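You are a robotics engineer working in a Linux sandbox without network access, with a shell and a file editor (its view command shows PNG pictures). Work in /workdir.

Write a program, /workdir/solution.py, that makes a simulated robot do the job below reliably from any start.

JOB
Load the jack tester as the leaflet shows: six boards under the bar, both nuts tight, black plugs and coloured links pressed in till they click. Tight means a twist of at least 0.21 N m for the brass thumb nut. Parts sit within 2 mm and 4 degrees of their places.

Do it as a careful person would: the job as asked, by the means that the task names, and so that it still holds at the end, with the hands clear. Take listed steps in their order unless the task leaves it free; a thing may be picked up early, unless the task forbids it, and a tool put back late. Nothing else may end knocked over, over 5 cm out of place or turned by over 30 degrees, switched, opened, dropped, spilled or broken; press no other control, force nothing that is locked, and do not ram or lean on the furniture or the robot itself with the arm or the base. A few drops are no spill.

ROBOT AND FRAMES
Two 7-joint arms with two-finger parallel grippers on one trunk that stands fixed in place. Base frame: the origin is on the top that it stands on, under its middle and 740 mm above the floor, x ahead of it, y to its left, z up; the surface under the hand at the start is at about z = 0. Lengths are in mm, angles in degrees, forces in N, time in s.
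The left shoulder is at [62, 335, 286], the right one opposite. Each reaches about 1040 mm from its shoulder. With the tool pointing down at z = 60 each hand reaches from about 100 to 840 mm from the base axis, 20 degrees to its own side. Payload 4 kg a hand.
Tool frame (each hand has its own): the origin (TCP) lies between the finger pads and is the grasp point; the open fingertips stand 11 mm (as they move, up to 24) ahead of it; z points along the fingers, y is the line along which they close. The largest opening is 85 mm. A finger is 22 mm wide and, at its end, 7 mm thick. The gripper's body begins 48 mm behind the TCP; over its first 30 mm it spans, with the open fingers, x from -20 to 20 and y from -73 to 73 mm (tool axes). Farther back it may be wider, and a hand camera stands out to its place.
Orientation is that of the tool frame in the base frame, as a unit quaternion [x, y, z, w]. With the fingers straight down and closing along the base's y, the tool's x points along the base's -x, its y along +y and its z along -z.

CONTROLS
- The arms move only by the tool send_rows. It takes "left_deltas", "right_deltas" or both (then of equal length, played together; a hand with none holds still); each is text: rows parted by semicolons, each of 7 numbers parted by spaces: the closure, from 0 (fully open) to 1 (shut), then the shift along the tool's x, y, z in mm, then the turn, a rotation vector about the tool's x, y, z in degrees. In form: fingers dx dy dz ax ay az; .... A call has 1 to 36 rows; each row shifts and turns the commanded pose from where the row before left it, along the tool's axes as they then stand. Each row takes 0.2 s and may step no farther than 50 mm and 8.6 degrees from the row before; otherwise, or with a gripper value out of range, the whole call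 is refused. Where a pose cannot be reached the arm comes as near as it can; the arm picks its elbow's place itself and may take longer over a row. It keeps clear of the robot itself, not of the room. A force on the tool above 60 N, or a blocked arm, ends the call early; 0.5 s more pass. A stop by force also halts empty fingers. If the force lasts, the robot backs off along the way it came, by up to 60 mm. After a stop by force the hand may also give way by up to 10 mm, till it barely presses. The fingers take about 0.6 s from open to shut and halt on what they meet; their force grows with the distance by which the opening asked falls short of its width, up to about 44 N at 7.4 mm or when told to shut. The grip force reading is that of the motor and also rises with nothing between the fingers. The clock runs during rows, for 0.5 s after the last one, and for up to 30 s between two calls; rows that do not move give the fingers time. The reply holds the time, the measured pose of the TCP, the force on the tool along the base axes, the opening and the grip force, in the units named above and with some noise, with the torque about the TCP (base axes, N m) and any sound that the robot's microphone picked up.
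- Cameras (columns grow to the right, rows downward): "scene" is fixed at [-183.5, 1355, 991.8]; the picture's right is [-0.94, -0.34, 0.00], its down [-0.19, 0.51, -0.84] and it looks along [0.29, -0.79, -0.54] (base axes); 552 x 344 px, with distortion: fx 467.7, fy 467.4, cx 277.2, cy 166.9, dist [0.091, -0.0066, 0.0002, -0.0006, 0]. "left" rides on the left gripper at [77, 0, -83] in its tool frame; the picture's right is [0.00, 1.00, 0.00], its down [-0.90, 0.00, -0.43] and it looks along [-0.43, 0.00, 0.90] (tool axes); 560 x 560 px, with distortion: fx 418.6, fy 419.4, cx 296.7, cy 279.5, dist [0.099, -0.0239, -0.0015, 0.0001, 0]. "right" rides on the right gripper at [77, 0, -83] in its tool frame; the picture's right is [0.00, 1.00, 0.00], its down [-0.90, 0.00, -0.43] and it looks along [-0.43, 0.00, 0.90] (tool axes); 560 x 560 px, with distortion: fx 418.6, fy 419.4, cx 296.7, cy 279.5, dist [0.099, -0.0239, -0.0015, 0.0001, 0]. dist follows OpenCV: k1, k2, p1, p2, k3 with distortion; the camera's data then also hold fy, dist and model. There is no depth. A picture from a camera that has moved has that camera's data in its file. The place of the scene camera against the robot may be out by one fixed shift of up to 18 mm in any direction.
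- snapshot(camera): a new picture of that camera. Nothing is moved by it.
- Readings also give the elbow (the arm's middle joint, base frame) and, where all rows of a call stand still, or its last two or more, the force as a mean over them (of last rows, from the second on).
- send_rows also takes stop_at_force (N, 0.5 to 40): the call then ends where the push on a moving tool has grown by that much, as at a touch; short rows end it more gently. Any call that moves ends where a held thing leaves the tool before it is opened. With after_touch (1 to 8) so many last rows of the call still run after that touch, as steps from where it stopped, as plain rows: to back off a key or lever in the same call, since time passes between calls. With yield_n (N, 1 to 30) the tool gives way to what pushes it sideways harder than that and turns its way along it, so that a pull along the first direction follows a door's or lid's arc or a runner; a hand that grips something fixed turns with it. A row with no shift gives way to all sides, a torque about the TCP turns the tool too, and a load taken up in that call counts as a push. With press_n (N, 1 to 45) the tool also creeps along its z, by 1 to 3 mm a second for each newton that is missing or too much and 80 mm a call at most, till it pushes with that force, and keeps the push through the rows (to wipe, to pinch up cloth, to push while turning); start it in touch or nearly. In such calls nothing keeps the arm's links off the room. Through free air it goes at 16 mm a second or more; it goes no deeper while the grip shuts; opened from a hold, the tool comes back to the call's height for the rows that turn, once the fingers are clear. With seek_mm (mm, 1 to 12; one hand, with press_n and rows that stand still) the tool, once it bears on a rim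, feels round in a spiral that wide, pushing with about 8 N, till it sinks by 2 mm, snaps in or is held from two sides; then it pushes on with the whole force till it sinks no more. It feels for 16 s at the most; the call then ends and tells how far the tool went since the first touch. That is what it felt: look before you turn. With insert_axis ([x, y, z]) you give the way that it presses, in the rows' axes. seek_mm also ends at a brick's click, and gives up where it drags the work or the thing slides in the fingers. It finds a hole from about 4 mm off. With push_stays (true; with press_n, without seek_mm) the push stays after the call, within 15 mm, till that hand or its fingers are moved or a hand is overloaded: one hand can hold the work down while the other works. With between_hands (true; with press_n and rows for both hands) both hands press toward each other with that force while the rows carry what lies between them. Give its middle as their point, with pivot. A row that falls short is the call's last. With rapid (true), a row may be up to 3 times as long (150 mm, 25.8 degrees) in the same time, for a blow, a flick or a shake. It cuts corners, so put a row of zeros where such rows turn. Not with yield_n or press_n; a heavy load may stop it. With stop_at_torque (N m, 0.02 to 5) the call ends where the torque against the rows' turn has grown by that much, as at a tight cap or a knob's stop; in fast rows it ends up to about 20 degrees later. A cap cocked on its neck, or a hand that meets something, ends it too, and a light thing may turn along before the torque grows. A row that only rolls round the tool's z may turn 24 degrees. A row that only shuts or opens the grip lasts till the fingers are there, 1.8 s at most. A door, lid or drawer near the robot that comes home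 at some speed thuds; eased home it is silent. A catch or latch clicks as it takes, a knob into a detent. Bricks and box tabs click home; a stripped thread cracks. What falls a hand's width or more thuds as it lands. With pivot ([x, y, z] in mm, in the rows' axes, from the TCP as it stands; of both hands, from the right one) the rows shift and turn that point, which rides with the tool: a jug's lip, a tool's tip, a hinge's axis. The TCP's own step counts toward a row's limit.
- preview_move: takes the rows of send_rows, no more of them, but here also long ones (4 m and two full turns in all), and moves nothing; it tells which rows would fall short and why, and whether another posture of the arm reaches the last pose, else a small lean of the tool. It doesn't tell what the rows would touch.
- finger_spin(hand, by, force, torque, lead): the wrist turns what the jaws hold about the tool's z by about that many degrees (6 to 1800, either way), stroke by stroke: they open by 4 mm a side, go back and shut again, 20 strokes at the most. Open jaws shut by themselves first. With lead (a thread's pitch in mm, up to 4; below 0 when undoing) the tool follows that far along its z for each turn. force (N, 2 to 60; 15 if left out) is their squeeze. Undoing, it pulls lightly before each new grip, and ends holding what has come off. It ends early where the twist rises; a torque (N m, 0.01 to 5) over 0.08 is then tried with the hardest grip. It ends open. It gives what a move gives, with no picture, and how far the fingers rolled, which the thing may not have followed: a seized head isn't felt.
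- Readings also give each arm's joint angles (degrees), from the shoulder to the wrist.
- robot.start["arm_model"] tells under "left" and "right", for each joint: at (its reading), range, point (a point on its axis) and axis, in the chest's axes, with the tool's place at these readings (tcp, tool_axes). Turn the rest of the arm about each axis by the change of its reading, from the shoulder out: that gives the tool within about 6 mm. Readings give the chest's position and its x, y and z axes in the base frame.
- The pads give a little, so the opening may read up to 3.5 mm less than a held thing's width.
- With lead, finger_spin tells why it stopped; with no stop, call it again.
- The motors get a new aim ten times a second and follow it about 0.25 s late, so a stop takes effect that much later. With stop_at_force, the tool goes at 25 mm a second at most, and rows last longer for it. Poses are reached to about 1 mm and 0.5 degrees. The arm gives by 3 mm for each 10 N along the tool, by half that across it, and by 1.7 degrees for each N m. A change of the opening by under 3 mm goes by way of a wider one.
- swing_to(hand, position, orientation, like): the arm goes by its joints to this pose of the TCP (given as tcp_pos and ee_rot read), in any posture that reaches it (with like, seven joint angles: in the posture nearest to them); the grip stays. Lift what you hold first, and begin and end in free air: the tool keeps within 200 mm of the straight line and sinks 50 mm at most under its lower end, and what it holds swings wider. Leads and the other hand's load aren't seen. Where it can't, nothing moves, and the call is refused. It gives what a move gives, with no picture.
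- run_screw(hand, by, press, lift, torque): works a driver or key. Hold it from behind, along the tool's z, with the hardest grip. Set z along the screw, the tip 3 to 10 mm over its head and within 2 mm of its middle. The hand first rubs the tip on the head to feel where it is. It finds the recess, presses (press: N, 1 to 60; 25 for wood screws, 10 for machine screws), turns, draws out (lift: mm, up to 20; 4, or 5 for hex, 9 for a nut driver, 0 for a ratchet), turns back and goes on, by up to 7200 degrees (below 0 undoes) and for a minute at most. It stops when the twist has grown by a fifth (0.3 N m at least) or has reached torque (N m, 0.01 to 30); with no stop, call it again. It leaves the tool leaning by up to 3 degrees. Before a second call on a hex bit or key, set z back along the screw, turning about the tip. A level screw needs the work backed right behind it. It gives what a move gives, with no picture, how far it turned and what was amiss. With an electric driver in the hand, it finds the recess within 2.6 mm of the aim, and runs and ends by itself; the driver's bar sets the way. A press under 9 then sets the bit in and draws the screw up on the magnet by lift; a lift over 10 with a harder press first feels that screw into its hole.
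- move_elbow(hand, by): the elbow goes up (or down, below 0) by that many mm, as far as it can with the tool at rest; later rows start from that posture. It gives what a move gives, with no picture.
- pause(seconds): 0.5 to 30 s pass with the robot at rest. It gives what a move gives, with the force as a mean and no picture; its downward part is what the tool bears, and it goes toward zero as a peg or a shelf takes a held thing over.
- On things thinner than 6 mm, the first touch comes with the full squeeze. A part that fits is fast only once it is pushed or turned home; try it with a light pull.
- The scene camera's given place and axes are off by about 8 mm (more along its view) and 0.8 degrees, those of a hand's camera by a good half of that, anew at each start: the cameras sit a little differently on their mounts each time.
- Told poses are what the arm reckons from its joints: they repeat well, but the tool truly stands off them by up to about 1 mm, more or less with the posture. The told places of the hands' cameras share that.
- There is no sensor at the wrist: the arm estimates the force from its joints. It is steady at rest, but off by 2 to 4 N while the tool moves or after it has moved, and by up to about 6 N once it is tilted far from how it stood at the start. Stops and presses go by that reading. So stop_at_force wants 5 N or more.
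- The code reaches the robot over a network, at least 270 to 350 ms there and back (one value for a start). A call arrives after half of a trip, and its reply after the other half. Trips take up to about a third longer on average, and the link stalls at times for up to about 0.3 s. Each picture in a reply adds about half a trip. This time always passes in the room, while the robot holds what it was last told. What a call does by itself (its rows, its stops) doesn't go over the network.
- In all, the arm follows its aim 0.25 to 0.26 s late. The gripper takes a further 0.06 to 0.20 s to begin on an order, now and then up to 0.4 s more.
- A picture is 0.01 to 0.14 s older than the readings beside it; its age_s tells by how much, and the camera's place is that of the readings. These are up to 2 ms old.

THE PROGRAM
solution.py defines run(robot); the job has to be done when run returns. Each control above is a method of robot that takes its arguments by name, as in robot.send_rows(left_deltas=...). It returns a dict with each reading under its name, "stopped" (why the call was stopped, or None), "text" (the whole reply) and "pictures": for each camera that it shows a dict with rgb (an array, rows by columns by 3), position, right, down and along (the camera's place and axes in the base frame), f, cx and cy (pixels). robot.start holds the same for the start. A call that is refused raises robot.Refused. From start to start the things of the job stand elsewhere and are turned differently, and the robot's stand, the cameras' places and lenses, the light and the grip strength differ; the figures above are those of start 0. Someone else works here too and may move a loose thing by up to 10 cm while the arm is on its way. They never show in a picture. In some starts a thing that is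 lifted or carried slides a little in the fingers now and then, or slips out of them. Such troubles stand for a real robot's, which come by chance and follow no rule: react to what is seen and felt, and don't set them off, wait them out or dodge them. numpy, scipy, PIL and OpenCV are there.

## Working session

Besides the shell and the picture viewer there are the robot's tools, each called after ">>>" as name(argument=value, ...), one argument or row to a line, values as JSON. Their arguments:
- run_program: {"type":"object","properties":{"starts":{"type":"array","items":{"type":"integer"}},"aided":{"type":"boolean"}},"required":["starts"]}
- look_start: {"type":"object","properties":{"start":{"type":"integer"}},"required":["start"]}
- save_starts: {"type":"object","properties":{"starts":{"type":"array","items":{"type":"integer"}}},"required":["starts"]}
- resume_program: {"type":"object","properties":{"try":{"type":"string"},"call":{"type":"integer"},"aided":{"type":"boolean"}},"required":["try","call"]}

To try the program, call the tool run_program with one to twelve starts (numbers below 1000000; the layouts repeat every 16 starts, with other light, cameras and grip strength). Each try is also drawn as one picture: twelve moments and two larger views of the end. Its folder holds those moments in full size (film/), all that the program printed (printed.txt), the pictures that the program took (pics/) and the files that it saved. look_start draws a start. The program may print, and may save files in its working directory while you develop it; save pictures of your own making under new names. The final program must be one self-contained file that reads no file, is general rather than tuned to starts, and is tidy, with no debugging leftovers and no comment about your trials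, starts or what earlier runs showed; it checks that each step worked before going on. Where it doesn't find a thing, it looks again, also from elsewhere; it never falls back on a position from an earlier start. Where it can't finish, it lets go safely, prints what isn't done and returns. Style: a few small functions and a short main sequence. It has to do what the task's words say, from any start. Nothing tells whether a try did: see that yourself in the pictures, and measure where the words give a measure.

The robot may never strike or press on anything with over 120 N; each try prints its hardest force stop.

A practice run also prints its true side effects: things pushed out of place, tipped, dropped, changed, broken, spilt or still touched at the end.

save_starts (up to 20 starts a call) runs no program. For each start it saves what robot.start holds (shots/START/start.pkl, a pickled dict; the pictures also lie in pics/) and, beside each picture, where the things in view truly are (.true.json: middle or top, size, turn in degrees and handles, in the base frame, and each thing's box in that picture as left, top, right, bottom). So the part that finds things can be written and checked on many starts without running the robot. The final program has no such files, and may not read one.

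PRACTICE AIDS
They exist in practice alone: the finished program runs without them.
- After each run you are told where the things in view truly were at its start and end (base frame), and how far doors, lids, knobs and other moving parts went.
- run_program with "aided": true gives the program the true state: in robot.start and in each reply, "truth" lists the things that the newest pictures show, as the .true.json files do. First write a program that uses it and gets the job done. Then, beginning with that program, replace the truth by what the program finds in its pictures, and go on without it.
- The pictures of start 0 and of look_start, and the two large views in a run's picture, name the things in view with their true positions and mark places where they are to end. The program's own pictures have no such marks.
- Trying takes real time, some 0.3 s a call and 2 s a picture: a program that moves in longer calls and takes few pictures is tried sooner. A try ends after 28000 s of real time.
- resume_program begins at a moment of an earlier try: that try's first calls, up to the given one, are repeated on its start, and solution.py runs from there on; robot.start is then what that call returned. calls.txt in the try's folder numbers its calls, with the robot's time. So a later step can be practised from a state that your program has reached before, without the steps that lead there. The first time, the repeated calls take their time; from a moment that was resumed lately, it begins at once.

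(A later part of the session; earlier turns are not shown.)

```bash
cd /workdir; wc -l dev/src/*; cat dev/src/10_geometry.py dev/src/20_models.py
```

```text
   193 dev/src/10_geometry.py
    87 dev/src/20_models.py
   286 dev/src/30_arm.py
    98 dev/src/40_view.py
   121 dev/src/45_fit.py
   377 dev/src/50_parts.py
   153 dev/src/60_cell.py
   148 dev/src/65_look.py
   266 dev/src/70_plan.py
   217 dev/src/80_handle.py
   122 dev/src/90_job.py
  2068 total
"""Load the jack tester: six boards, the clamp bar, two thumb nuts, six test plugs, three links.

The hand cameras are calibrated on the tester. Parts are found by fitting their shapes to the
pictures, and every grip is planned against a model of the bench. Lengths are in mm, angles in
degrees, forces in N. A frame is a 4 x 4 matrix; most helpers also take stacks of frames.
"""
import re
from contextlib import suppress
from dataclasses import dataclass, field, replace
from functools import cached_property, lru_cache
from itertools import combinations, islice, product

import cv2
import numpy as np
from numpy.linalg import inv, norm
from scipy.sparse.csgraph import dijkstra
from scipy.spatial import ConvexHull
from scipy.spatial.transform import Rotation

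X, Y, Z = np.eye(3)


class Setback(Exception):
    """A step did not work out."""


class NoWay(Setback):
    """An arm cannot get to where it should go."""


# ---------------------------------------------------------------- geometry

def frame(at=(0, 0, 0), turn=(0, 0, 0)):
    """The frame at a place, turned by a rotation vector."""
    at, turn = np.broadcast_arrays(np.asarray(at, float), np.asarray(turn, float))
    T = np.tile(np.eye(4), at.shape[:-1] + (1, 1))
    axes = Rotation.from_rotvec(np.radians(turn).reshape(-1, 3)).as_matrix()
    T[..., :3, :3], T[..., :3, 3] = axes.reshape(at.shape + (3,)), at
    return T


def turned(axis, angle):
    return frame(turn=np.multiply.outer(angle, axis))


ROLLS, HALF_TURN = turned(Z, np.arange(0, 360, 15)), turned(Z, np.array([0, 180]))


def moved(T, shift=(0, 0, 0), turn=(0, 0, 0)):
    """T shifted, and turned about its own origin, along the outer axes."""
    return frame(T[..., :3, 3] + shift, turn) @ frame(-T[..., :3, 3]) @ T


def offset(A, B):
    """The shift and the turn that take A to B, as moved() wants them."""
    turn = Rotation.from_matrix(B[:3, :3] @ A[:3, :3].T).as_rotvec(degrees=True)
    return B[:3, 3] - A[:3, 3], turn


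def combined(*stacks):
    """Every product of one frame from each stack."""
    result = np.eye(4)[None]
    for stack in stacks:
        result = (result[:, None] @ np.reshape(stack, (-1, 4, 4))).reshape(-1, 4, 4)
    return result


def carry(T, points):
    """Points given in the frame T, in outer coordinates."""
    return points @ np.swapaxes(T[..., :3, :3], -1, -2) + T[..., None, :3, 3]


def unit(vector):
    return vector / np.maximum(norm(vector, axis=-1, keepdims=True), 1e-9)


def angle_between(a, b):
    return np.degrees(np.arccos(np.clip(np.sum(unit(a) * unit(b), -1), -1, 1)))


class Solid:
    """A convex body of one colour."""

    def __init__(self, points, colour=None, planes=None):
        self.points, self.colour = np.asarray(points, float), colour
        if planes is None:
            planes = np.unique(ConvexHull(self.points).equations.round(5), axis=0)
        self.planes = planes
        self.low, self.high = self.points.min(0), self.points.max(0)

    def at(self, T):
        return Solid(carry(T, self.points), self.colour, self.planes @ inv(T))

    def distance(self, points):
        return (points @ self.planes[:, :3].T + self.planes[:, 3]).max(-1)


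def placed(solids, T):
    return [solid.at(T) for solid in solids]


def prism(corners, z, colour=None):
    return Solid([(x, y, height) for x, y in corners for height in z], colour)


def box(x, y, z, colour=None):
    return prism(product(x, y), z, colour)


def circle(x, y, radius, corners=20):
    angles = np.arange(corners) * 2 * np.pi / corners
    return np.c_[x + radius * np.cos(angles), y + radius * np.sin(angles)]


def rounded_box(x, y, radius, z, colour=None):
    middles = product((x[0] + radius, x[1] - radius), (y[0] + radius, y[1] - radius))
    return prism(np.vstack([circle(*middle, radius, 12) for middle in middles]), z, colour)


def lathed(x, y, profile, colour=None):
    """An upright round body from (radius, height) pairs."""
    corners = 20 if max(profile)[0] > 3 else 12
    return Solid([(*p, z) for radius, z in profile for p in circle(x, y, radius, corners)], colour)


def post(x, y, radius, z, colour=None):
    return lathed(x, y, [(radius, height) for height in z], colour)


def capsule(a, b, radius):
    ball = 1.08 * radius * unit(np.array([p for p in product((-1, 0, 1), repeat=3) if any(p)]))
    return Solid(np.vstack([ball + a, ball + b]))


def lattice(x, y, z, step):
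    """Points that cover the faces of a box."""
    ticks = [np.linspace(a, b, int(np.ceil(abs(b - a) / step)) + 1) for a, b in (x, y, z)]
    points = np.array(list(product(*ticks)))
    return points[((points == points[0]) | (points == points[-1])).any(1)]


def clearance(points, solids, radii=0.0, enough=20.0):
    """For each set of points (or balls) the gap to the nearest solid, at most `enough`."""
    flat = points.reshape(-1, 3)
    radii = np.broadcast_to(radii, points.shape[:-1]).ravel()
    gaps = np.full(len(flat), float(enough))
    if len(flat):
        reach = radii + enough
        low, high = (flat - reach[:, None]).T.copy(), (flat + reach[:, None]).T.copy()
        least, most = low.min(1), high.max(1)
        for solid in solids:
            if (solid.low > most).any() or (solid.high < least).any():
                continue
            near = np.flatnonzero((low[2] < solid.high[2]) & (low[1] < solid.high[1]) & (high[1] > solid.low[1]))
            near = near[(low[0, near] < solid.high[0]) & (high[0, near] > solid.low[0])]
            gaps[near] = np.minimum(gaps[near], solid.distance(flat[near]) - radii[near])
    return gaps.reshape(points.shape[:-1]).min(-1)


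def first_hits(eye, points, solids):
    """Where each ray from the eye enters each solid: 1 is at its point, inf is a miss."""
    planes = np.vstack([solid.planes for solid in solids]).astype(np.float32)
    starts = np.cumsum([0] + [len(solid.planes) for solid in solids[:-1]])
    rate = planes[:, :3] @ (points - eye).T.astype(np.float32)
    rate[np.abs(rate) < 1e-9] = 1e-9
    cut = -(planes[:, :3] @ eye + planes[:, 3]).astype(np.float32)[:, None] / rate
    ends = list(starts[1:]) + [len(planes)]
    entering, leaving = np.where(rate < 0, cut, 0), np.where(rate > 0, cut, np.inf)
    enter = np.array([entering[a:b].max(0) for a, b in zip(starts, ends)])
    leave = np.array([leaving[a:b].min(0) for a, b in zip(starts, ends)])
    return np.where(enter < leave, enter, np.inf).T


def hidden(eye, points, solids):
    """Which points lie behind a solid, seen from the eye."""
    if not len(points):
        return np.zeros(0, bool)
    middle, spread = (points.min(0) + points.max(0)) / 2, np.ptp(points, axis=0) / 2
    cuts = (np.array([(solid.low - spread, solid.high + spread) for solid in solids]) - eye) / (middle - eye + 1e-9)
    crossed = np.maximum(cuts.min(1).max(1), 0) < np.minimum(cuts.max(1).min(1), 1)
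    near = [solid for solid, on_the_way in zip(solids, crossed) if on_the_way]
    return first_hits(eye, points, near or solids[:1]).min(1) < 1 - 3 / norm(points - eye, axis=1)


def directions(count):
    """Unit vectors spread evenly over the sphere."""
    z, angle = 1 - (2 * np.arange(count) + 1) / count, np.arange(count) * np.pi * (3 - 5 ** 0.5)
    return np.c_[np.sqrt(1 - z * z) * np.cos(angle), np.sqrt(1 - z * z) * np.sin(angle), z]


def upright(up):
    """The least turn that takes a vector to the vertical."""
    return frame(turn=unit(np.cross(up, Z) + 1e-7 * X) * angle_between(up, Z)[..., None])
# ---------------------------------------------------------------- shapes of the parts and the station
# The tester's frame lies on the bench under its middle, with x toward the link sockets.

DECK, DECK_TINT = 36.0, (0.95, 1, 1.03)
JACK_X, JACK_YS, STUD_YS = -18.0, (100, 60, 20, -20, -60, -100), (142, -142)
SOCKET_X, SOCKET_YS = 45.0, {"blue": -90, "yellow": 0, "red": 90}
STUD_TOP, THREAD_PITCH = 64.0, 1.25
CASE, TRAY = box((-75, 75), (-165, 165), (0, DECK)), box((-95, 105), (-321, -195), (0, 17))
TRAY_HOLES = np.array(list(product((-65, -23, 17, 36), (-298.5, -258.5, -218.5), [5])))


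def board_shape():
    corners = [(-6, -22), (15, -22), (15, 22), (-15, 22), (-15, -13)]
    return [prism(corners, (0.1, 1.5)), prism(corners, (1.5, 1.6), "white"), prism(corners, (0, 0.1), "white"),
            post(0, 8, 9, (1.6, 10), "black"),
            box((-13.3, -8), (3, 13), (1.6, 6.5), "black"),
            box((8, 13.3), (5, 11), (1.6, 5.5), "black"),
            lathed(0, 8, [(5.5, 10), (5.5, 18), (4.5, 18.8)], "pin")]


def bar_shape():
    holes = [(x, 6.3) for x in JACK_YS] + [(x, 4.6) for x in STUD_YS]
    return [rounded_box((-156, 156), (-13, 13), 3, (-3.8, 3.8))] + [
        solid for side in (1, -1) for solid in
        [rounded_box((-156, 156), (-13, 13), 3, (3.8 * side, 4 * side), "steel")]
        + [post(x, 0, radius, (4 * side, 4.05 * side), "hole") for x, radius in holes]]


def nut_shape():
    return [post(0, 0, 13.8, (-2.5, 7.5), "brass"), post(0, 0, 8, (-7.5, -2.5), "brass")] + [
        post(0, 0, 4.15, (7.5 * side, 7.55 * side), "hole") for side in (1, -1)]


def plug_shape():
    return [lathed(0, 0, [(6.4, -3), (6.4, 19.6), (4.8, 21.3)], "black"),
            post(0, 0, 6.5, (-8, -3), "pin"),
            lathed(0, 0, [(0.7, -21.5), (1.75, -19.5), (1.75, -8)], "brass")]


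def link_shape(colour):
    core = rounded_box((-16.5, 16.5), (-6.5, 6.5), 4, (-3.6, 18.6))
    chamfers = rounded_box((-15.6, 15.6), (-5.6, 5.6), 3.1, (-4.5, 19.5))
    return [Solid(np.vstack([core.points, chamfers.points]), colour)] + [
        lathed(x, 0, [(1, -19.5), (1.7, -18), (1.7, -4.5)], "pin") for x in (-9.5, 9.5)]


def nest_shape():
    """The orange frame with its pockets, and the sockets: what the tester is located by."""
    z = (DECK + 0.3, DECK + 2.3)
    ribs = [(-126.3, -115.4), (115.4, 126.3)] + [(y + 15.4, y + 24.6) for y in JACK_YS[1:]]
    solids = [box(x, (-126.3, 126.3), z, "orange") for x in ((-57.3, -48.4), (-3.6, 5.3))]
    solids += [box((-50, 0), y, z, "orange") for y in ribs]
    solids += [prism([(-50, y + 4.6), (-50, y + 17), (-37.6, y + 17)], z, "orange") for y in JACK_YS]
    return solids + [post(SOCKET_X, y + side, 7.5, (DECK + 1.6, DECK + 2), colour)
                     for colour, y in SOCKET_YS.items() for side in (-9.5, 9.5)]


def fixture_shapes():
    """The tester and the holders that are screwed down round it."""
    solids = [CASE, TRAY, box((-95, 105), (195, 321), (0, 6)), box((118, 162), (-145, 145), (0, 5)),
              box((-85, 85), (-545, -365), (0, 12))]
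    solids += [box((123, 157), (y - 5, y + 5), (5, 17)) for y in (-121, 121)]
    solids += [post(77, y, 3.5, (17, 26)) for y in (-234, -286)]
    for y in STUD_YS:
        solids += [post(JACK_X, y, 9, (DECK, DECK + 10)), post(JACK_X, y, 4, (DECK + 10, STUD_TOP))]
    return solids


def easel(x, y):
    """The room taken by a leaflet that leans back from a foot line at x."""
    return Solid([(x + back, side, z) for side in y for back, z in ((-4, 0), (131, 274), (200, 274), (200, 0))])


def neighbour_shapes():
    """The walls, and the other kits on both sides, all to be left alone."""
    solids = [post(x, y, 8, (12, top)) for x, top in ((55, 22), (0, 22), (-55, 38)) for y in (-392, -434, -476, -518)]
    return solids + [box((-4, 14), (-392, -366), (12, 24)), post(0, -518, 10, (12, 36)),
                     box((112, 178), (-664, -496), (0, 36)), box((-74, 26), (-782, -576), (0, 24)),
                     box((-90, 180), (-1050, -690), (0, 60)),
                     box((-200, 440), (630, 1500), (0, 170)), easel(150, (630, 1500)),
                     box((435, 600), (-1500, 1500), (0, 1500)), box((-900, 600), (-1500, -1290), (0, 1500))]


BENCH = box((-900, 1500), (-2000, 2000), (-50, 0))
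MAST = [post(0, 0, 48, (0, 62)), box((-110, 64), (-28, 34), (55, 92)), capsule((0, 0, 90), (-150, 0, 760), 28)]
BEHIND = [box((-900, -330), (-2000, 2000), (0, 1500)),
          Solid([(x, y, z) for y in (-25, 25) for x, z in ((10, 0), (-330, 0), (-330, 1500))])]
```

```bash
cd /workdir && cat dev/src/50_parts.py dev/src/60_cell.py
```

```text
# ---------------------------------------------------------------- the loose parts

@dataclass(eq=False)
class Kind:
    """What is known beforehand about one sort of part. Directions and points are in the part's own frame."""
    name: str
    count: int
    shape: list
    colour: str  # its main colour, with the middle and the radius of that patch
    middle: tuple
    radius: float
    rests: list  # the directions that are up when it lies on a flat surface
    leans: np.ndarray  # other directions that may be up
    lays: list  # how it may be laid down: the direction that is up, how far off that it may be let go, and a cost
    round: bool = False
    pins: float = 0.0  # how deep it stands in the tray when upright

    @cached_property
    def solids(self):
        return [solid for solid in self.shape if (solid.high - solid.low).min() > 1]

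    @cached_property
    def points(self):
        """Points all over its surface."""
        points = []
        for solid in self.solids:
            middle = solid.points.mean(0)
            cage = np.vstack([lattice(*zip(solid.low, solid.high), 7), (*middle[:2], solid.low[2])])
            points += [cage + (middle - cage) * np.array([first_hits(p, middle[None], [solid])[0] for p in cage])]
        return np.vstack(points)

    @cached_property
    def body(self):
        """Those of its points that are not on the pins."""
        return self.points[self.points[:, 2] > self.points[:, 2].min() + self.pins - 0.1]

    @cached_property
    def sketches(self):
        """Its outline from each of the SIGHTS, cut down to the same number of points, and a weight for its length."""
        outlines = [outline(self.shape, 400 * sight, 2.0) for sight in SIGHTS]
        lengths = np.array([len(points) for points, _, _ in outlines])
        return [np.array([arrays[n][np.linspace(0, len(arrays[n]) - 1, 44).astype(int)] for arrays in outlines], kind)
                for n, kind in enumerate((np.float32, np.float32, int))] + [(lengths / lengths.max()) ** 0.2]

    @cached_property
    def attitudes(self):
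        """The ways in which it may lie, each with its patch over the origin and its lowest point on z = 0."""
        poses = upright(np.vstack([self.rests, self.leans])) @ frame(-np.array(self.middle))
        poses[:, 2, 3] -= carry(poses, self.points)[..., 2].min(1)
        return combined(ROLLS, poses)


def leaning(angles, ways=1):
    return combined(turned(Z, np.arange(ways) * 360 / ways), turned(Y, np.array(angles)))[:, :3, 2]


SIGHTS = directions(160)
TOPPLED = [(0, 0.56, -0.83), (0, -0.88, -0.46), (0.86, 0, -0.5), (-0.86, 0, -0.5)]  # a board on its jack and one edge
BOARD = Kind("board", 6, board_shape(), "white", (0, -5, 1.6), 16, [Z],
             np.vstack([leaning([20], 6), leaning([45, 70], 4), TOPPLED]), [(Z, 35, 0)])
BAR = Kind("bar", 1, bar_shape(), "hole", (0, 0, 4), 6, [Z], np.array([(0, y, 1) for y in (-1.2, -0.4, 0.4, 1.2)]),
           [(Z, 0, 0), (-Z, 0, 0)] + [(np.array(up), 0, 3) for up in product([0], (0.8, -0.8), (0.6, -0.6))])
NUT = Kind("nut", 2, nut_shape(), "brass", (0, 0, 0), 13, [Z, X, -Z], leaning([15, 30, 45, 60, 75, 120, 150]),
           [(Z, 30, 0), (X, 5, 6)], True)
PLUG = Kind("plug", 6, plug_shape(), "black", (0, 0, 9), 8, [Z, X, -Z], leaning([15, 30, 45, 60, 75, 105, 125, 150]),
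            [(X, 30, 0)], True, 13.5)
LINKS = [Kind(f"{colour} link", 1, link_shape(colour), colour, (0, 0, 7.4), 12, [Z, Y, -Z, X],
              np.array([up for up in directions(50) if up[1] > 0]),
              [(Y, 30, 0), (-Y, 30, 0), (X, 15, 0), (-X, 15, 0), (Z, 0, 0)], False, 15) for colour in SOCKET_YS]
KINDS = [BAR, BOARD, *LINKS, NUT, PLUG]
BOARD_BY_JACK = replace(BOARD, colour="black", middle=(0, 8, 6), radius=11)  # a second cue, for a board that is hard to find
NUT_SIDES = np.array([np.eye(4), frame(5 * Z, 180 * X)])  # its head looks the same either way up


@dataclass(eq=False)
class Part:
    kind: Kind
    pose: np.ndarray
    score: float = 0.0  # the share of its outline that the pictures bear out
    evidence: float = 0.0  # the same in mm, less what they contradict
    views: list = field(default_factory=list)  # the pictures that show it where it is now
    seated: bool = False

    @property
    def middle(self):
        return carry(self.pose, np.array([self.kind.middle]))[0]

    def solids(self):
        return placed(self.kind.solids, self.pose)

    def overlaps(self, other):
        core = carry(self.pose, 0.7 * self.kind.points + 0.3 * np.array(self.kind.middle))
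        return clearance(carry(inv(other.pose), core), other.kind.solids, enough=0) < -1


@dataclass(eq=False)
class Seat:
    """Where a part belongs: its equally good poses there, and how high above them it is lined up."""
    kind: Kind
    poses: np.ndarray
    height: float
    lean: float  # how far from upright the hand may be as it puts the part in
    part: Part = None

    def misfit(self, pose):
        """How far a pose is off the seat: sideways, in height and in angle."""
        shift = pose[:3, 3] - self.poses[0, :3, 3]
        axes = [2] if self.kind.round else [0, 2]
        angles = np.max([angle_between(self.poses[:, :3, n], pose[:3, n]) for n in axes], 0)
        return np.array([norm(shift[:2]), abs(shift[2]), angles.min()])


def leaflet_steps(tester):
    """The seats, step by step in the leaflet's order."""
    def at(x, y, z, yaw, *turns):
        return combined(tester @ frame((x, y, z), yaw * Z), *turns)

    return [[Seat(BOARD, at(JACK_X - 8, y, DECK, -90), 9, 32) for y in JACK_YS],
            [Seat(BAR, at(JACK_X, 0, DECK + 14, 90, HALF_TURN, turned(X, np.array([0, 180]))), 23, 32)],
            [Seat(NUT, at(JACK_X, y, DECK + 25.5, 0, ROLLS), 14, 6) for y in STUD_YS],
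            [Seat(PLUG, at(JACK_X, y, DECK + 26.5, 0, ROLLS), 17, MOST_LEAN) for y in JACK_YS],
            [Seat(link, at(SOCKET_X, SOCKET_YS[link.colour], DECK + 6.5, 90, HALF_TURN), 19, MOST_LEAN) for link in LINKS]]


def judged(kind, pose, views, cover):
    """A part in this pose, with what the pictures say to it."""
    borne, length, visible = np.array([agreement(kind.shape, pose, view, cover) for view in views]).T
    return Part(kind, pose, borne.sum() / max(length.sum(), 1) * ramp(visible.sum(), 0.1, 0.7),
                borne.sum() - 0.45 * length.sum(), [view for view, share in zip(views, visible) if share > 0.3])


def rough_scores(kind, poses, view, margin):
    """How well a part in each of many poses would explain the picture."""
    sights = (unit(np.einsum("nij,ni->nj", poses[:, :3, :3], view.eye - poses[:, :3, 3])) @ SIGHTS.T).argmax(1)
    points, normals, colours, weights = kind.sketches
    inner, outer = (view.sample(view.project((points + step * normals)[sights], poses)) for step in (-margin, margin))
    colours = colours[sights]
    contrast = np.einsum("npc,npc->np", inner - outer, CHANNELS[colours]) / (inner[..., 1] + outer[..., 1] + 30)
    return np.mean(view.likeness(inner, colours) * (0.15 + ramp(contrast, 0.02, 0.2)), 1) * weights[sights]


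def climb(kind, poses, views, freedom):
    """Poses improved by small random steps, the best first, and their scores. Freedom scales shifts and turns."""
    random, swing = np.random.default_rng(0), min(1, 25 / np.ptp(kind.points[:, 0]))
    for shift, turn, margin in ((1.2, 7, 1.8), (0.6, 4, 1.2)):
        steps = random.normal(size=(30 * len(poses), 6)) * freedom
        poses = moved(np.repeat(poses, 30, 0), shift * steps[:, :3], turn * swing * steps[:, 3:])
        scores = np.mean([rough_scores(kind, poses, view, margin) for view in views], 0).reshape(-1, 30)
        poses, scores = poses[scores.argmax(1) + 30 * np.arange(len(scores))], scores.max(1)
    return poses[np.argsort(-scores)], -np.sort(-scores)


def search(kind, poses, views):
    """The few best poses near first guesses that were made for the first view, the likeliest of them first."""
    def likeliest(poses, count):
        return poses[np.argsort(-sum(rough_scores(kind, poses, view, 2.5) for view in views))[:count]]

    free, origins = poses[:120], poses[:120, :3, 3]
    if len(views) > 1:
        free = np.concatenate([moved(free, views[0].slid(origins, origins[:, 2] + up) - origins) for up in range(-8, 29, 4)])
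    free, scores = climb(kind, likeliest(free, 20), views, np.ones(6))
    best = []
    for pose in free[scores > max(0.33, 0.85 * scores[0])]:
        if all(norm(pose[:3, 3] - other[:3, 3]) > 5 or angle_between(pose[:3, 2], other[:3, 2]) > 15 for other in best):
            best.append(pose)
    flats = [climb(kind, likeliest(poses[poses[:, 2, :3] @ up > 0.999][:100], 6), views, np.array([1.5, 1.5, 0, 0, 0, 1]))
             for up in kind.rests if best]
    return best[:2] + [flat[0] for flat, flat_scores in flats if flat_scores[0] > max(0.33, 0.6 * scores[0])]


def plan_view(view, middle, extent, step):
    """A level square grid of points round a middle, and their colours in the picture."""
    ticks = np.arange(-extent, extent, step)
    grid = np.stack(np.meshgrid(middle[0] + ticks, middle[1] + ticks, middle[2]), -1)[:, :, 0]
    return grid, view.sample(view.project(grid.astype(np.float32)))


def patches(kind, view, middle, extent):
    """Points level with the middle that lie in line with blobs of a kind's main colour, the clearest first."""
    grid, samples = plan_view(view, middle, extent + 3 * kind.radius, kind.radius / 4)
    colour = COLOURS.index(kind.colour)
    contrast = cv2.morphologyEx(samples @ CHANNELS[colour], cv2.MORPH_TOPHAT, np.ones((13, 13))) / (samples[..., 1] + 15)
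    like = view.likeness(samples, colour) * (0.3 + 0.7 * ramp(contrast, 0.08, 0.3))
    blobs = cv2.GaussianBlur(like, (0, 0), 2.2) - cv2.GaussianBlur(like, (0, 0), 5.5)
    peaks = (blobs > 0.15) & (blobs == cv2.dilate(blobs, np.ones((9, 9))))
    points = grid[peaks][np.argsort(-blobs[peaks])]
    return points[np.abs(points - middle).max(1) < extent]


def long_edges(view, middle, extent):
    """The ends of the long straight edges in a picture, as points level with the middle."""
    grid, samples = plan_view(view, middle, extent, 1.5)
    lines = cv2.createLineSegmentDetector().detect(np.uint8(samples[..., 0].clip(0, 255)))[0]
    ends = grid[0, 0] + 1.5 * np.reshape([] if lines is None else lines, (-1, 2, 2)) @ np.eye(2, 3)
    return ends[np.abs(norm(ends[:, 1] - ends[:, 0], axis=1) - 240) < 110]


def guesses(kind, view, foot, sunk):
    """Poses of a part whose patch is in line with a point of the surface that it lies on."""
    poses = combined(frame(foot + lattice((-1, 1), (-1, 1), (0, 0), 1) * kind.radius * 0.28), kind.attitudes)
    poses[poses[:, 2, 2] > 0.999, 2, 3] -= sunk
    heights = carry(poses, np.array([kind.middle]))[:, 0, 2]
    return moved(poses, (view.slid(foot, heights) - foot) * (1, 1, 0))


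def bar_guesses(holes, edges):
    """Poses of the bar that put two of its holes on two of these points, or one of its corners on an edge's end."""
    def along(a, b):
        return frame(a, np.degrees(np.arctan2(*(b - a)[1::-1])) * Z)

    poses = []
    for a, b in combinations(holes, 2):
        pitches = round(norm(b - a) / 40)
        if 1 <= pitches <= 3 and abs(norm(b - a) / pitches - 40) < 4:
            poses += [along((a + b) / 2, b) @ frame((20 * pitches - x, 0, -8)) for x in JACK_YS[:-pitches]]
    for a, b in edges:
        poses += list(combined([along(a, b), along(b, a)], frame(lattice((156, 156), (-15, 15), (-8, -8), 3))))
    return combined(poses, BAR.attitudes[:len(BAR.leans) + 1])


def explains(parts, view, point):
    """Whether one of these parts that is well borne out lies in line with this point."""
    sure = [part for part in parts if part.seated or (part.score > 0.7 and len(part.views) > 1)]
    near = point + lattice((-4, 4), (-4, 4), (0, 0), 8)
    return bool(sure) and hidden(view.eye, 2 * near - view.eye, [solid for part in sure for solid in part.solids()]).any()


class Scene:
    """What is known of the bench, and how it is found in pictures."""

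    def __init__(self, robot_body):
        self.robot_body = self.standing = robot_body
        self.fixtures = []
        self.leaflets = [easel(420, (-1500, 1500)), box((690, 900), (-1500, 1500), (0, 1500))]
        self.tester = None
        self.parts, self.steps = [], []

    def set_tester(self, tester):
        self.tester, self.fixtures, self.steps = tester, placed(fixture_shapes(), tester), leaflet_steps(tester)
        self.standing = self.robot_body + placed(neighbour_shapes(), tester)
        self.leaflets = [easel(160, (-1000, 350)).at(tester)]

    def loose(self, kind=None):
        return [part for part in self.parts if not part.seated and kind in (part.kind, None)]

    def seats_under(self, part, within):
        """The empty seats that a part is lined up with: sideways, in height and in angle."""
        return [seat for seats in self.steps for seat in seats
                if seat.kind is part.kind and not seat.part and (seat.misfit(part.pose) < within).all()]

    def supports(self, without=None):
        seated = [solid for part in self.parts if part.seated and part is not without for solid in part.solids()]
        return [BENCH] + self.fixtures + seated

    def cover(self, without=None):
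        return self.supports(without) + self.standing + self.leaflets

    def obstacles(self, without=None):
        loose = [solid for part in self.parts if not part.seated and part is not without for solid in part.solids()]
        return self.cover(without) + loose

    def is_over(self, fixture, point):
        return fixture.distance(carry(inv(self.tester), point[None])[0] * (1, 1, 0) + Z) < 0

    def way_out(self, part):
        """The way to the nearest hole for a plug that stands jammed in the tray beside the holes, else zero."""
        ways = TRAY_HOLES - carry(inv(self.tester) @ part.pose, np.array([(0, 0, -20)]))
        x, y, z = ways[norm(ways, axis=1).argmin()]
        jammed = part.kind is PLUG and part.pose[2, 2] > 0.97 and abs(x) > 2.5 and abs(y) < 4 and abs(z) < 5
        return jammed * np.sign(x) * self.tester[:3, 0]

    def fit_leaflets(self, views):
        sheet = box((0, 297), (-210, 210), (-0.5, 0), "paper").at(turned(Y, -62))
        points, normals = rim(sheet, np.array([-300, 0, 500]), 30)
        self.leaflets = []
        for y, spare in ((0, easel(170, (-300, 320))), (-650, easel(205, (-950, -385)))):
            poses = self.tester @ frame(lattice((150, 270), (y - 160, y + 160), (0, 0), 7))
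            scores = sum((view.likeness(view.sample(view.project(points - side * 7 * normals, poses)), COLOURS.index("paper"))
                          * side).sum(1) for view in views for side in (1, -1))
            pose = fit([sheet], poses[scores.argmax()], views, self.standing, (30, 30, 0.01, 0.01, 0.01, 5), reach=8)
            self.leaflets.append(easel(0, (-212, 212)).at(pose) if scores.max() > 5 else spare.at(self.tester))

    def feet(self, view, points):
        """Where the lines of sight through these points meet a surface on which a part could lie."""
        if not len(points):
            return points
        feet = view.eye + (points - view.eye) * np.minimum(first_hits(view.eye, points, self.supports()).min(1), 9)[:, None]
        x, y, _ = carry(inv(self.tester), feet).T
        return feet[view.shows(feet, self.standing + self.leaflets) & (x > -345) & (x < 425) & (y > -690) & (y < 615)]

    def flattened(self, part, within=12, depth=3):
        """The pose in which a part would lie flat on the surface under it, if that is about how it lies."""
        ups = np.vstack([part.kind.rests, np.negative(part.kind.rests)]) @ part.pose[:3, :3].T
        if part.kind.round and abs(part.pose[2, 2]) < 0.5:
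            ups = (Z - part.pose[2, 2] * part.pose[:3, 2])[None]
        up = ups[ups[:, 2].argmax()]
        pose = frame(part.middle) @ upright(up) @ frame(-part.middle) @ part.pose
        drops = np.arange(-3, depth, 0.1)
        poses = moved(pose, np.outer(-drops, Z))
        points = part.kind.body if pose[2, 2] > 0.99 and self.is_over(TRAY, part.middle) else part.kind.points
        touching = clearance(carry(poses, points), self.supports(), enough=1) < 0.05
        return poses[touching.argmax()] if angle_between(up, Z) < within and touching.argmax() else None

    def refined(self, kind, poses, views, reach=2.0):
        """The part that explains the pictures best, starting from these poses."""
        cover, slack = self.cover(), (20, 20, 10 if len(views) > 1 else 1, 15, 15, 30)
        parts = [judged(kind, fit(kind.shape, pose, views, cover, slack, reach=reach), views, cover)
                 for pose in (combined(poses, NUT_SIDES) if kind is NUT else poses)]
        for part in parts:
            part.evidence += 10 * clearance(carry(part.pose, kind.body) + 2 * Z, [BENCH] + self.fixtures[:2], enough=0)
        best = max(parts, key=lambda part: part.evidence, default=None)
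        if not best or best.score < 0.45:
            return None
        pose = self.flattened(best)
        if pose is None:
            return best
        flat = judged(kind, fit(kind.shape, pose, views, cover, (9, 9, 0.01, 0.01, 0.01, 30), reach=1.5), views, cover)
        if flat.score > best.score - 0.04:
            return flat
        sunk = carry(pose - best.pose, kind.points)[:, 2]
        return replace(best, pose=pose) if sunk.mean() > 0.5 and np.abs(sunk).max() < 3.5 else best

    def admit(self, part):
        """Add a part to those known, unless a better one is in its place. Of too many of a kind the least sure goes."""
        if part and part.score > 0.52 and clearance(part.middle[None], self.leaflets) > 0:
            others = self.loose() if self.seats_under(part, (6, 20, 20)) else self.parts
            rivals = [other for other in others if other.overlaps(part) or part.overlaps(other)]
            if all(not other.seated and other.evidence < part.evidence for other in rivals):
                self.parts = [other for other in self.parts if other not in rivals] + [part]
            if sum(other.kind is part.kind for other in self.parts) > part.kind.count:
                self.parts.remove(min(self.loose(part.kind), key=lambda other: other.evidence))

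    def loose_kinds(self):
        return [kind for kind in KINDS if sum(part.seated and part.kind is kind for part in self.parts) < kind.count]

    def find_parts(self, views, middle=None, extent=380, kinds=None):
        """Look for parts not yet known in pictures taken at about the same time; for given kinds, on the seated parts too."""
        for kind, view in product(kinds or self.loose_kinds(), views):
            centre = view.on_level((280, 250), 12)[0] if middle is None else view.slid(middle, 12)
            if kind is BAR:
                for level in (12, DECK + 22):
                    self.find_bar(view, views, view.slid(centre, level), extent)
                continue
            for cue in [kind] + [BOARD_BY_JACK] * (kinds == [BOARD]):
                for foot in self.feet(view, patches(cue, view, centre, extent)):
                    if not explains(self.loose() if kinds else self.parts, view, foot):
                        poses = guesses(cue, view, foot, kind.pins * self.is_over(TRAY, foot))
                        self.admit(self.examine(kind, poses, view, views))

    def find_bar(self, view, views, centre, extent):
        holes, edges = patches(BAR, view, centre, extent + 100), long_edges(view, centre, extent + 150)
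        screens = self.standing + self.leaflets + self.fixtures[:1]
        poses = bar_guesses(holes[view.shows(holes, screens)][:50], edges[view.shows(edges.mean(1), screens)])
        self.admit(len(poses) and self.examine(BAR, poses, view, views))

    def examine(self, kind, poses, view, views):
        """The part that these guesses from one picture lead to, if any."""
        cover = self.cover()
        scores = rough_scores(kind, poses, view, 2.5)
        if scores.max() < 0.4:
            return None
        poses = poses[np.argsort(-scores)]
        body = carry(poses[0], kind.points[::5]) + 3 * Z
        worth = {other: other.shows(body, cover).mean() for other in views if other is not view}
        others = sorted((other for other in worth if worth[other] > 0.4), key=lambda other: -worth[other] * other.merit(body[0]))
        views = [view] + others[:2]
        return self.refined(kind, search(kind, poses, views), views)

    def review(self, views, middle, extent, kinds=None):
        """Bring the list of parts round a place up to date."""
        for part in self.loose():
            if part in self.parts and clearance(middle[None], part.solids(), enough=extent) < extent:
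                now = judged(part.kind, part.pose, views, self.obstacles(part))
                if len(now.views) > 1:
                    self.parts.remove(part)
                    self.admit(self.refined(part.kind, [part.pose], views, 3))
        self.find_parts(views, middle, extent, kinds)
# ---------------------------------------------------------------- moving about the bench

def raised(chain, joints, height):
    """The posture with the hand lifted by about that much."""
    lifted = chain.like(joints, moved(chain.forward(joints)[0], height * Z))
    if np.isfinite(chain.strain(lifted)) and np.abs(lifted - joints).max() < 60:
        return lifted
    return joints - np.eye(7)[1] * chain.signs[1] * height / 6


def waypoints(arm, start, goal, scattered):
    """Postures that a route may lead through: the two ends, some above and behind them, recent and random ones."""
    chain, stops = arm.chain, [start, goal] + arm.trail[-10:] * bool(scattered)
    for end in (start, goal):
        back = chain.like(end, chain.forward(end)[0] @ frame(-70 * Z))
        lifted = [raised(chain, end, height) for height in (45, 100, 170, 260)]
        tucked = np.r_[end[0], np.array([-18, 0, 105, 0, 93]) * chain.signs[1:6], end[6]]
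        stops += lifted + [back, tucked, np.where(np.isin(np.arange(7), (1, 3)), arm.parked, lifted[1])]
    random = np.random.default_rng(scattered)
    between = start + (goal - start) * random.choice((0, 0.5, 1), (scattered, 1))
    spread = random.normal((0, -20, 0, -10, 0, 0, 0), (35, 20, 25, 25, 25, 30, 30), (scattered, 7))
    stops = np.vstack([stops, between + spread * random.uniform(0.2, 1.3, (scattered, 1))])
    return stops[np.r_[True, True, np.isfinite(chain.strain(stops[2:]))]]


def route(arm, goal, solids):
    """The postures of a short way to the goal that keeps clear of the solids, low if there is a load; or None."""
    ends = np.array([arm.joints, goal])
    at_ends = arm.room(ends, arm.gap, solids)

    def is_free(a, b):
        path = np.linspace(a, b, int(np.abs(b - a).max() / 2.5) + 2)
        wanted = np.minimum(20, (at_ends - 1.5 + 0.6 * np.abs(path[:, None] - ends).max(-1)).min(1))
        return all((arm.room(path[n::4], arm.gap, solids) > wanted[n::4]).all() for n in range(min(4, len(path))))

    for scattered in (0, 60) if at_ends[1] > 0 else ():
        stops = waypoints(arm, *ends, scattered)
        stops = np.vstack([ends, stops[2:][arm.room(stops[2:], arm.gap, solids) > 20]])
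        fall = np.maximum(0, arm.chain.forward(stops)[0][:, 2, 3] - 130) * bool(arm.load)
        lengths = np.abs((stops[:, None] - stops) * (1.5, 1.5, 1, 1, 1, 1, 0.7)).max(-1) + 25 + 0.4 * (fall[:, None] + fall)
        checked = set()
        while len(checked) < 300:
            total, onward = dijkstra(lengths, indices=1, return_predecessors=True)
            if np.isinf(total[0]):
                break
            way = [0]
            while way[-1] != 1:
                a, b = way[-1], onward[way[-1]]
                fresh = (a, b) not in checked
                checked.add((a, b))
                if fresh and not is_free(stops[a], stops[b]):
                    lengths[a, b] = lengths[b, a] = np.inf
                    break
                way.append(b)
            else:
                return stops[way[1:]]
    return None


class Cell(Scene):
    """The robot and what is known of the bench."""

    def __init__(self, robot):
        readings = dict(robot.start)
        self.robot = robot
        self.arms = [Arm(robot, side, readings) for side in ("left", "right")]
        self.tried_grips, self.shoved, self.looks = [], [], []
        super().__init__(MAST + BEHIND + [solid for arm in self.arms for solid in arm.column])

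    def other(self, arm):
        return self.arms[arm is self.arms[0]]

    def tries(self, part):
        return sum(norm(tool[:3, 3] - part.middle) < 40 for _, tool in self.tried_grips)

    def shoves_at(self, part):
        return sum(norm(place - part.middle) < 25 for place in self.shoved)

    def travel(self, arm, goal, make_way=True):
        """Take the arm through free air to a posture; the other arm gives way if it has to and holds nothing."""
        other = self.other(arm)
        if make_way and not other.load:
            if arm.room(np.linspace(arm.joints, goal, 12)[2:], arm.gap, other.solids(other.joints), 51).min() > 50:
                with suppress(NoWay):
                    return self.travel(arm, goal, make_way=False)
            self.park(other)
        stops = route(arm, goal, self.obstacles(arm.load and arm.load.part) + other.solids(other.joints))
        if stops is None:
            raise NoWay(f"no free way for the {arm.side} arm")
        for stop in stops:
            arm.trail.append(arm.joints)
            arm.swing(arm.joints, stop)

    def park(self, arm):
        goal = np.r_[arm.parked[:6], np.clip(arm.joints[6], -150, 150)]
        if arm.joints[5] * goal[5] < 0:
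            goal[4:6] = np.copysign(155, arm.joints[4]), -goal[5]
        if np.abs(goal - arm.joints).max() > 30:
            with suppress(NoWay):
                self.travel(arm, goal, make_way=False)

    def snap(self, arm):
        picture = self.robot.snapshot(camera=arm.side)["pictures"][arm.side]
        return View(picture, arm.told, arm, arm.gap, self.other(arm).silhouette())

    def snap_both(self):
        return [self.snap(arm) for arm in self.arms]

    def anchored(self, view):
        """A picture of the tester, with the camera's place corrected by where it shows the nest."""
        cover = [solid for part in self.parts for solid in part.solids()]
        play = np.clip(norm(view.eye - self.tester[:3, 3]) / 230, 1, 1.6) ** 2
        slack = 0.6 * play, 0.6 * play, 0.3, 0.02, 0.02, 0.1 * play
        seen = fit(nest_shape(), self.tester, [view], cover, slack, reach=2 * play)
        view.told = inv(view.arm.correction) @ self.tester @ inv(seen) @ view.tool
        return view

    def sights(self, target, slant, apart):
        """Frames that look along lines of sight to a place, and a cost for each; those that were used lately cost more."""
        sights = combined(turned(Z, np.arange(0, 360, 30)), turned(Y, 180 - np.arange(10, 61, 10)))
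        cost = np.abs(angle_between(sights[:, :3, 2], -Z) - slant) / 12
        for view in apart:
            cost += np.maximum(0, 45 - angle_between(sights[:, :3, 2], target - view.eye)) / 5
        for place, eye in self.looks[-12:]:
            cost += (norm(place - target) < 15) * ramp(angle_between(sights[:, :3, 2], place - eye), 30, 0)
        return sights, cost

    def look(self, target, distance, slant=20, arms=None, apart=(), drawback=lambda sights: 0):
        """Picture a place from about that distance and slant, and not from where the `apart` views were."""
        sights, cost = self.sights(target, slant, apart)
        cost += drawback(sights[:, :3, 2])
        aims, cost = combined(sights, turned(Z, np.arange(0, 360, 45))), np.repeat(cost, 8)
        busy = [solid for arm in self.arms if arm.load for solid in arm.solids(arm.joints)]
        solids, options = self.obstacles(), []
        for arm, stretch in product(arms or self.arms, (1, 1.3, 1.7)):
            tools = frame(target) @ aims @ frame(-distance * stretch * Z) @ inv(arm.mount)
            joints = arm.chain.inverse(tools, SWIVELS[:6], FLIPS[:6])
            total = arm.chain.strain(joints) + np.nan_to_num(norm(joints - arm.joints, axis=-1)) / 100
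            for n, k in enumerate(total.argmin(1)):
                options.append((total[n, k] + cost[n] + 5 * (stretch - 1), arm, joints[n, k], tools[n]))
        tries = 0
        for total, arm, joints, tool in sorted(options, key=lambda option: option[0])[:400]:
            if not np.isfinite(total) or tool[2, 3] < 85 or arm.room(joints[None], OPEN, busy, 60)[0] < 60:
                continue
            eye = (tool @ arm.mount)[:3, 3]
            in_sight = first_hits(eye, target[None], self.standing + self.fixtures).min() > 0.97
            if in_sight and tries < 6 and arm.room(joints[None], OPEN, solids)[0] > 22:
                tries += 1
                with suppress(NoWay):
                    self.travel(arm, joints)
                    self.looks.append((target, eye))
                    return self.snap(arm)
        raise NoWay("no place to look from")
```

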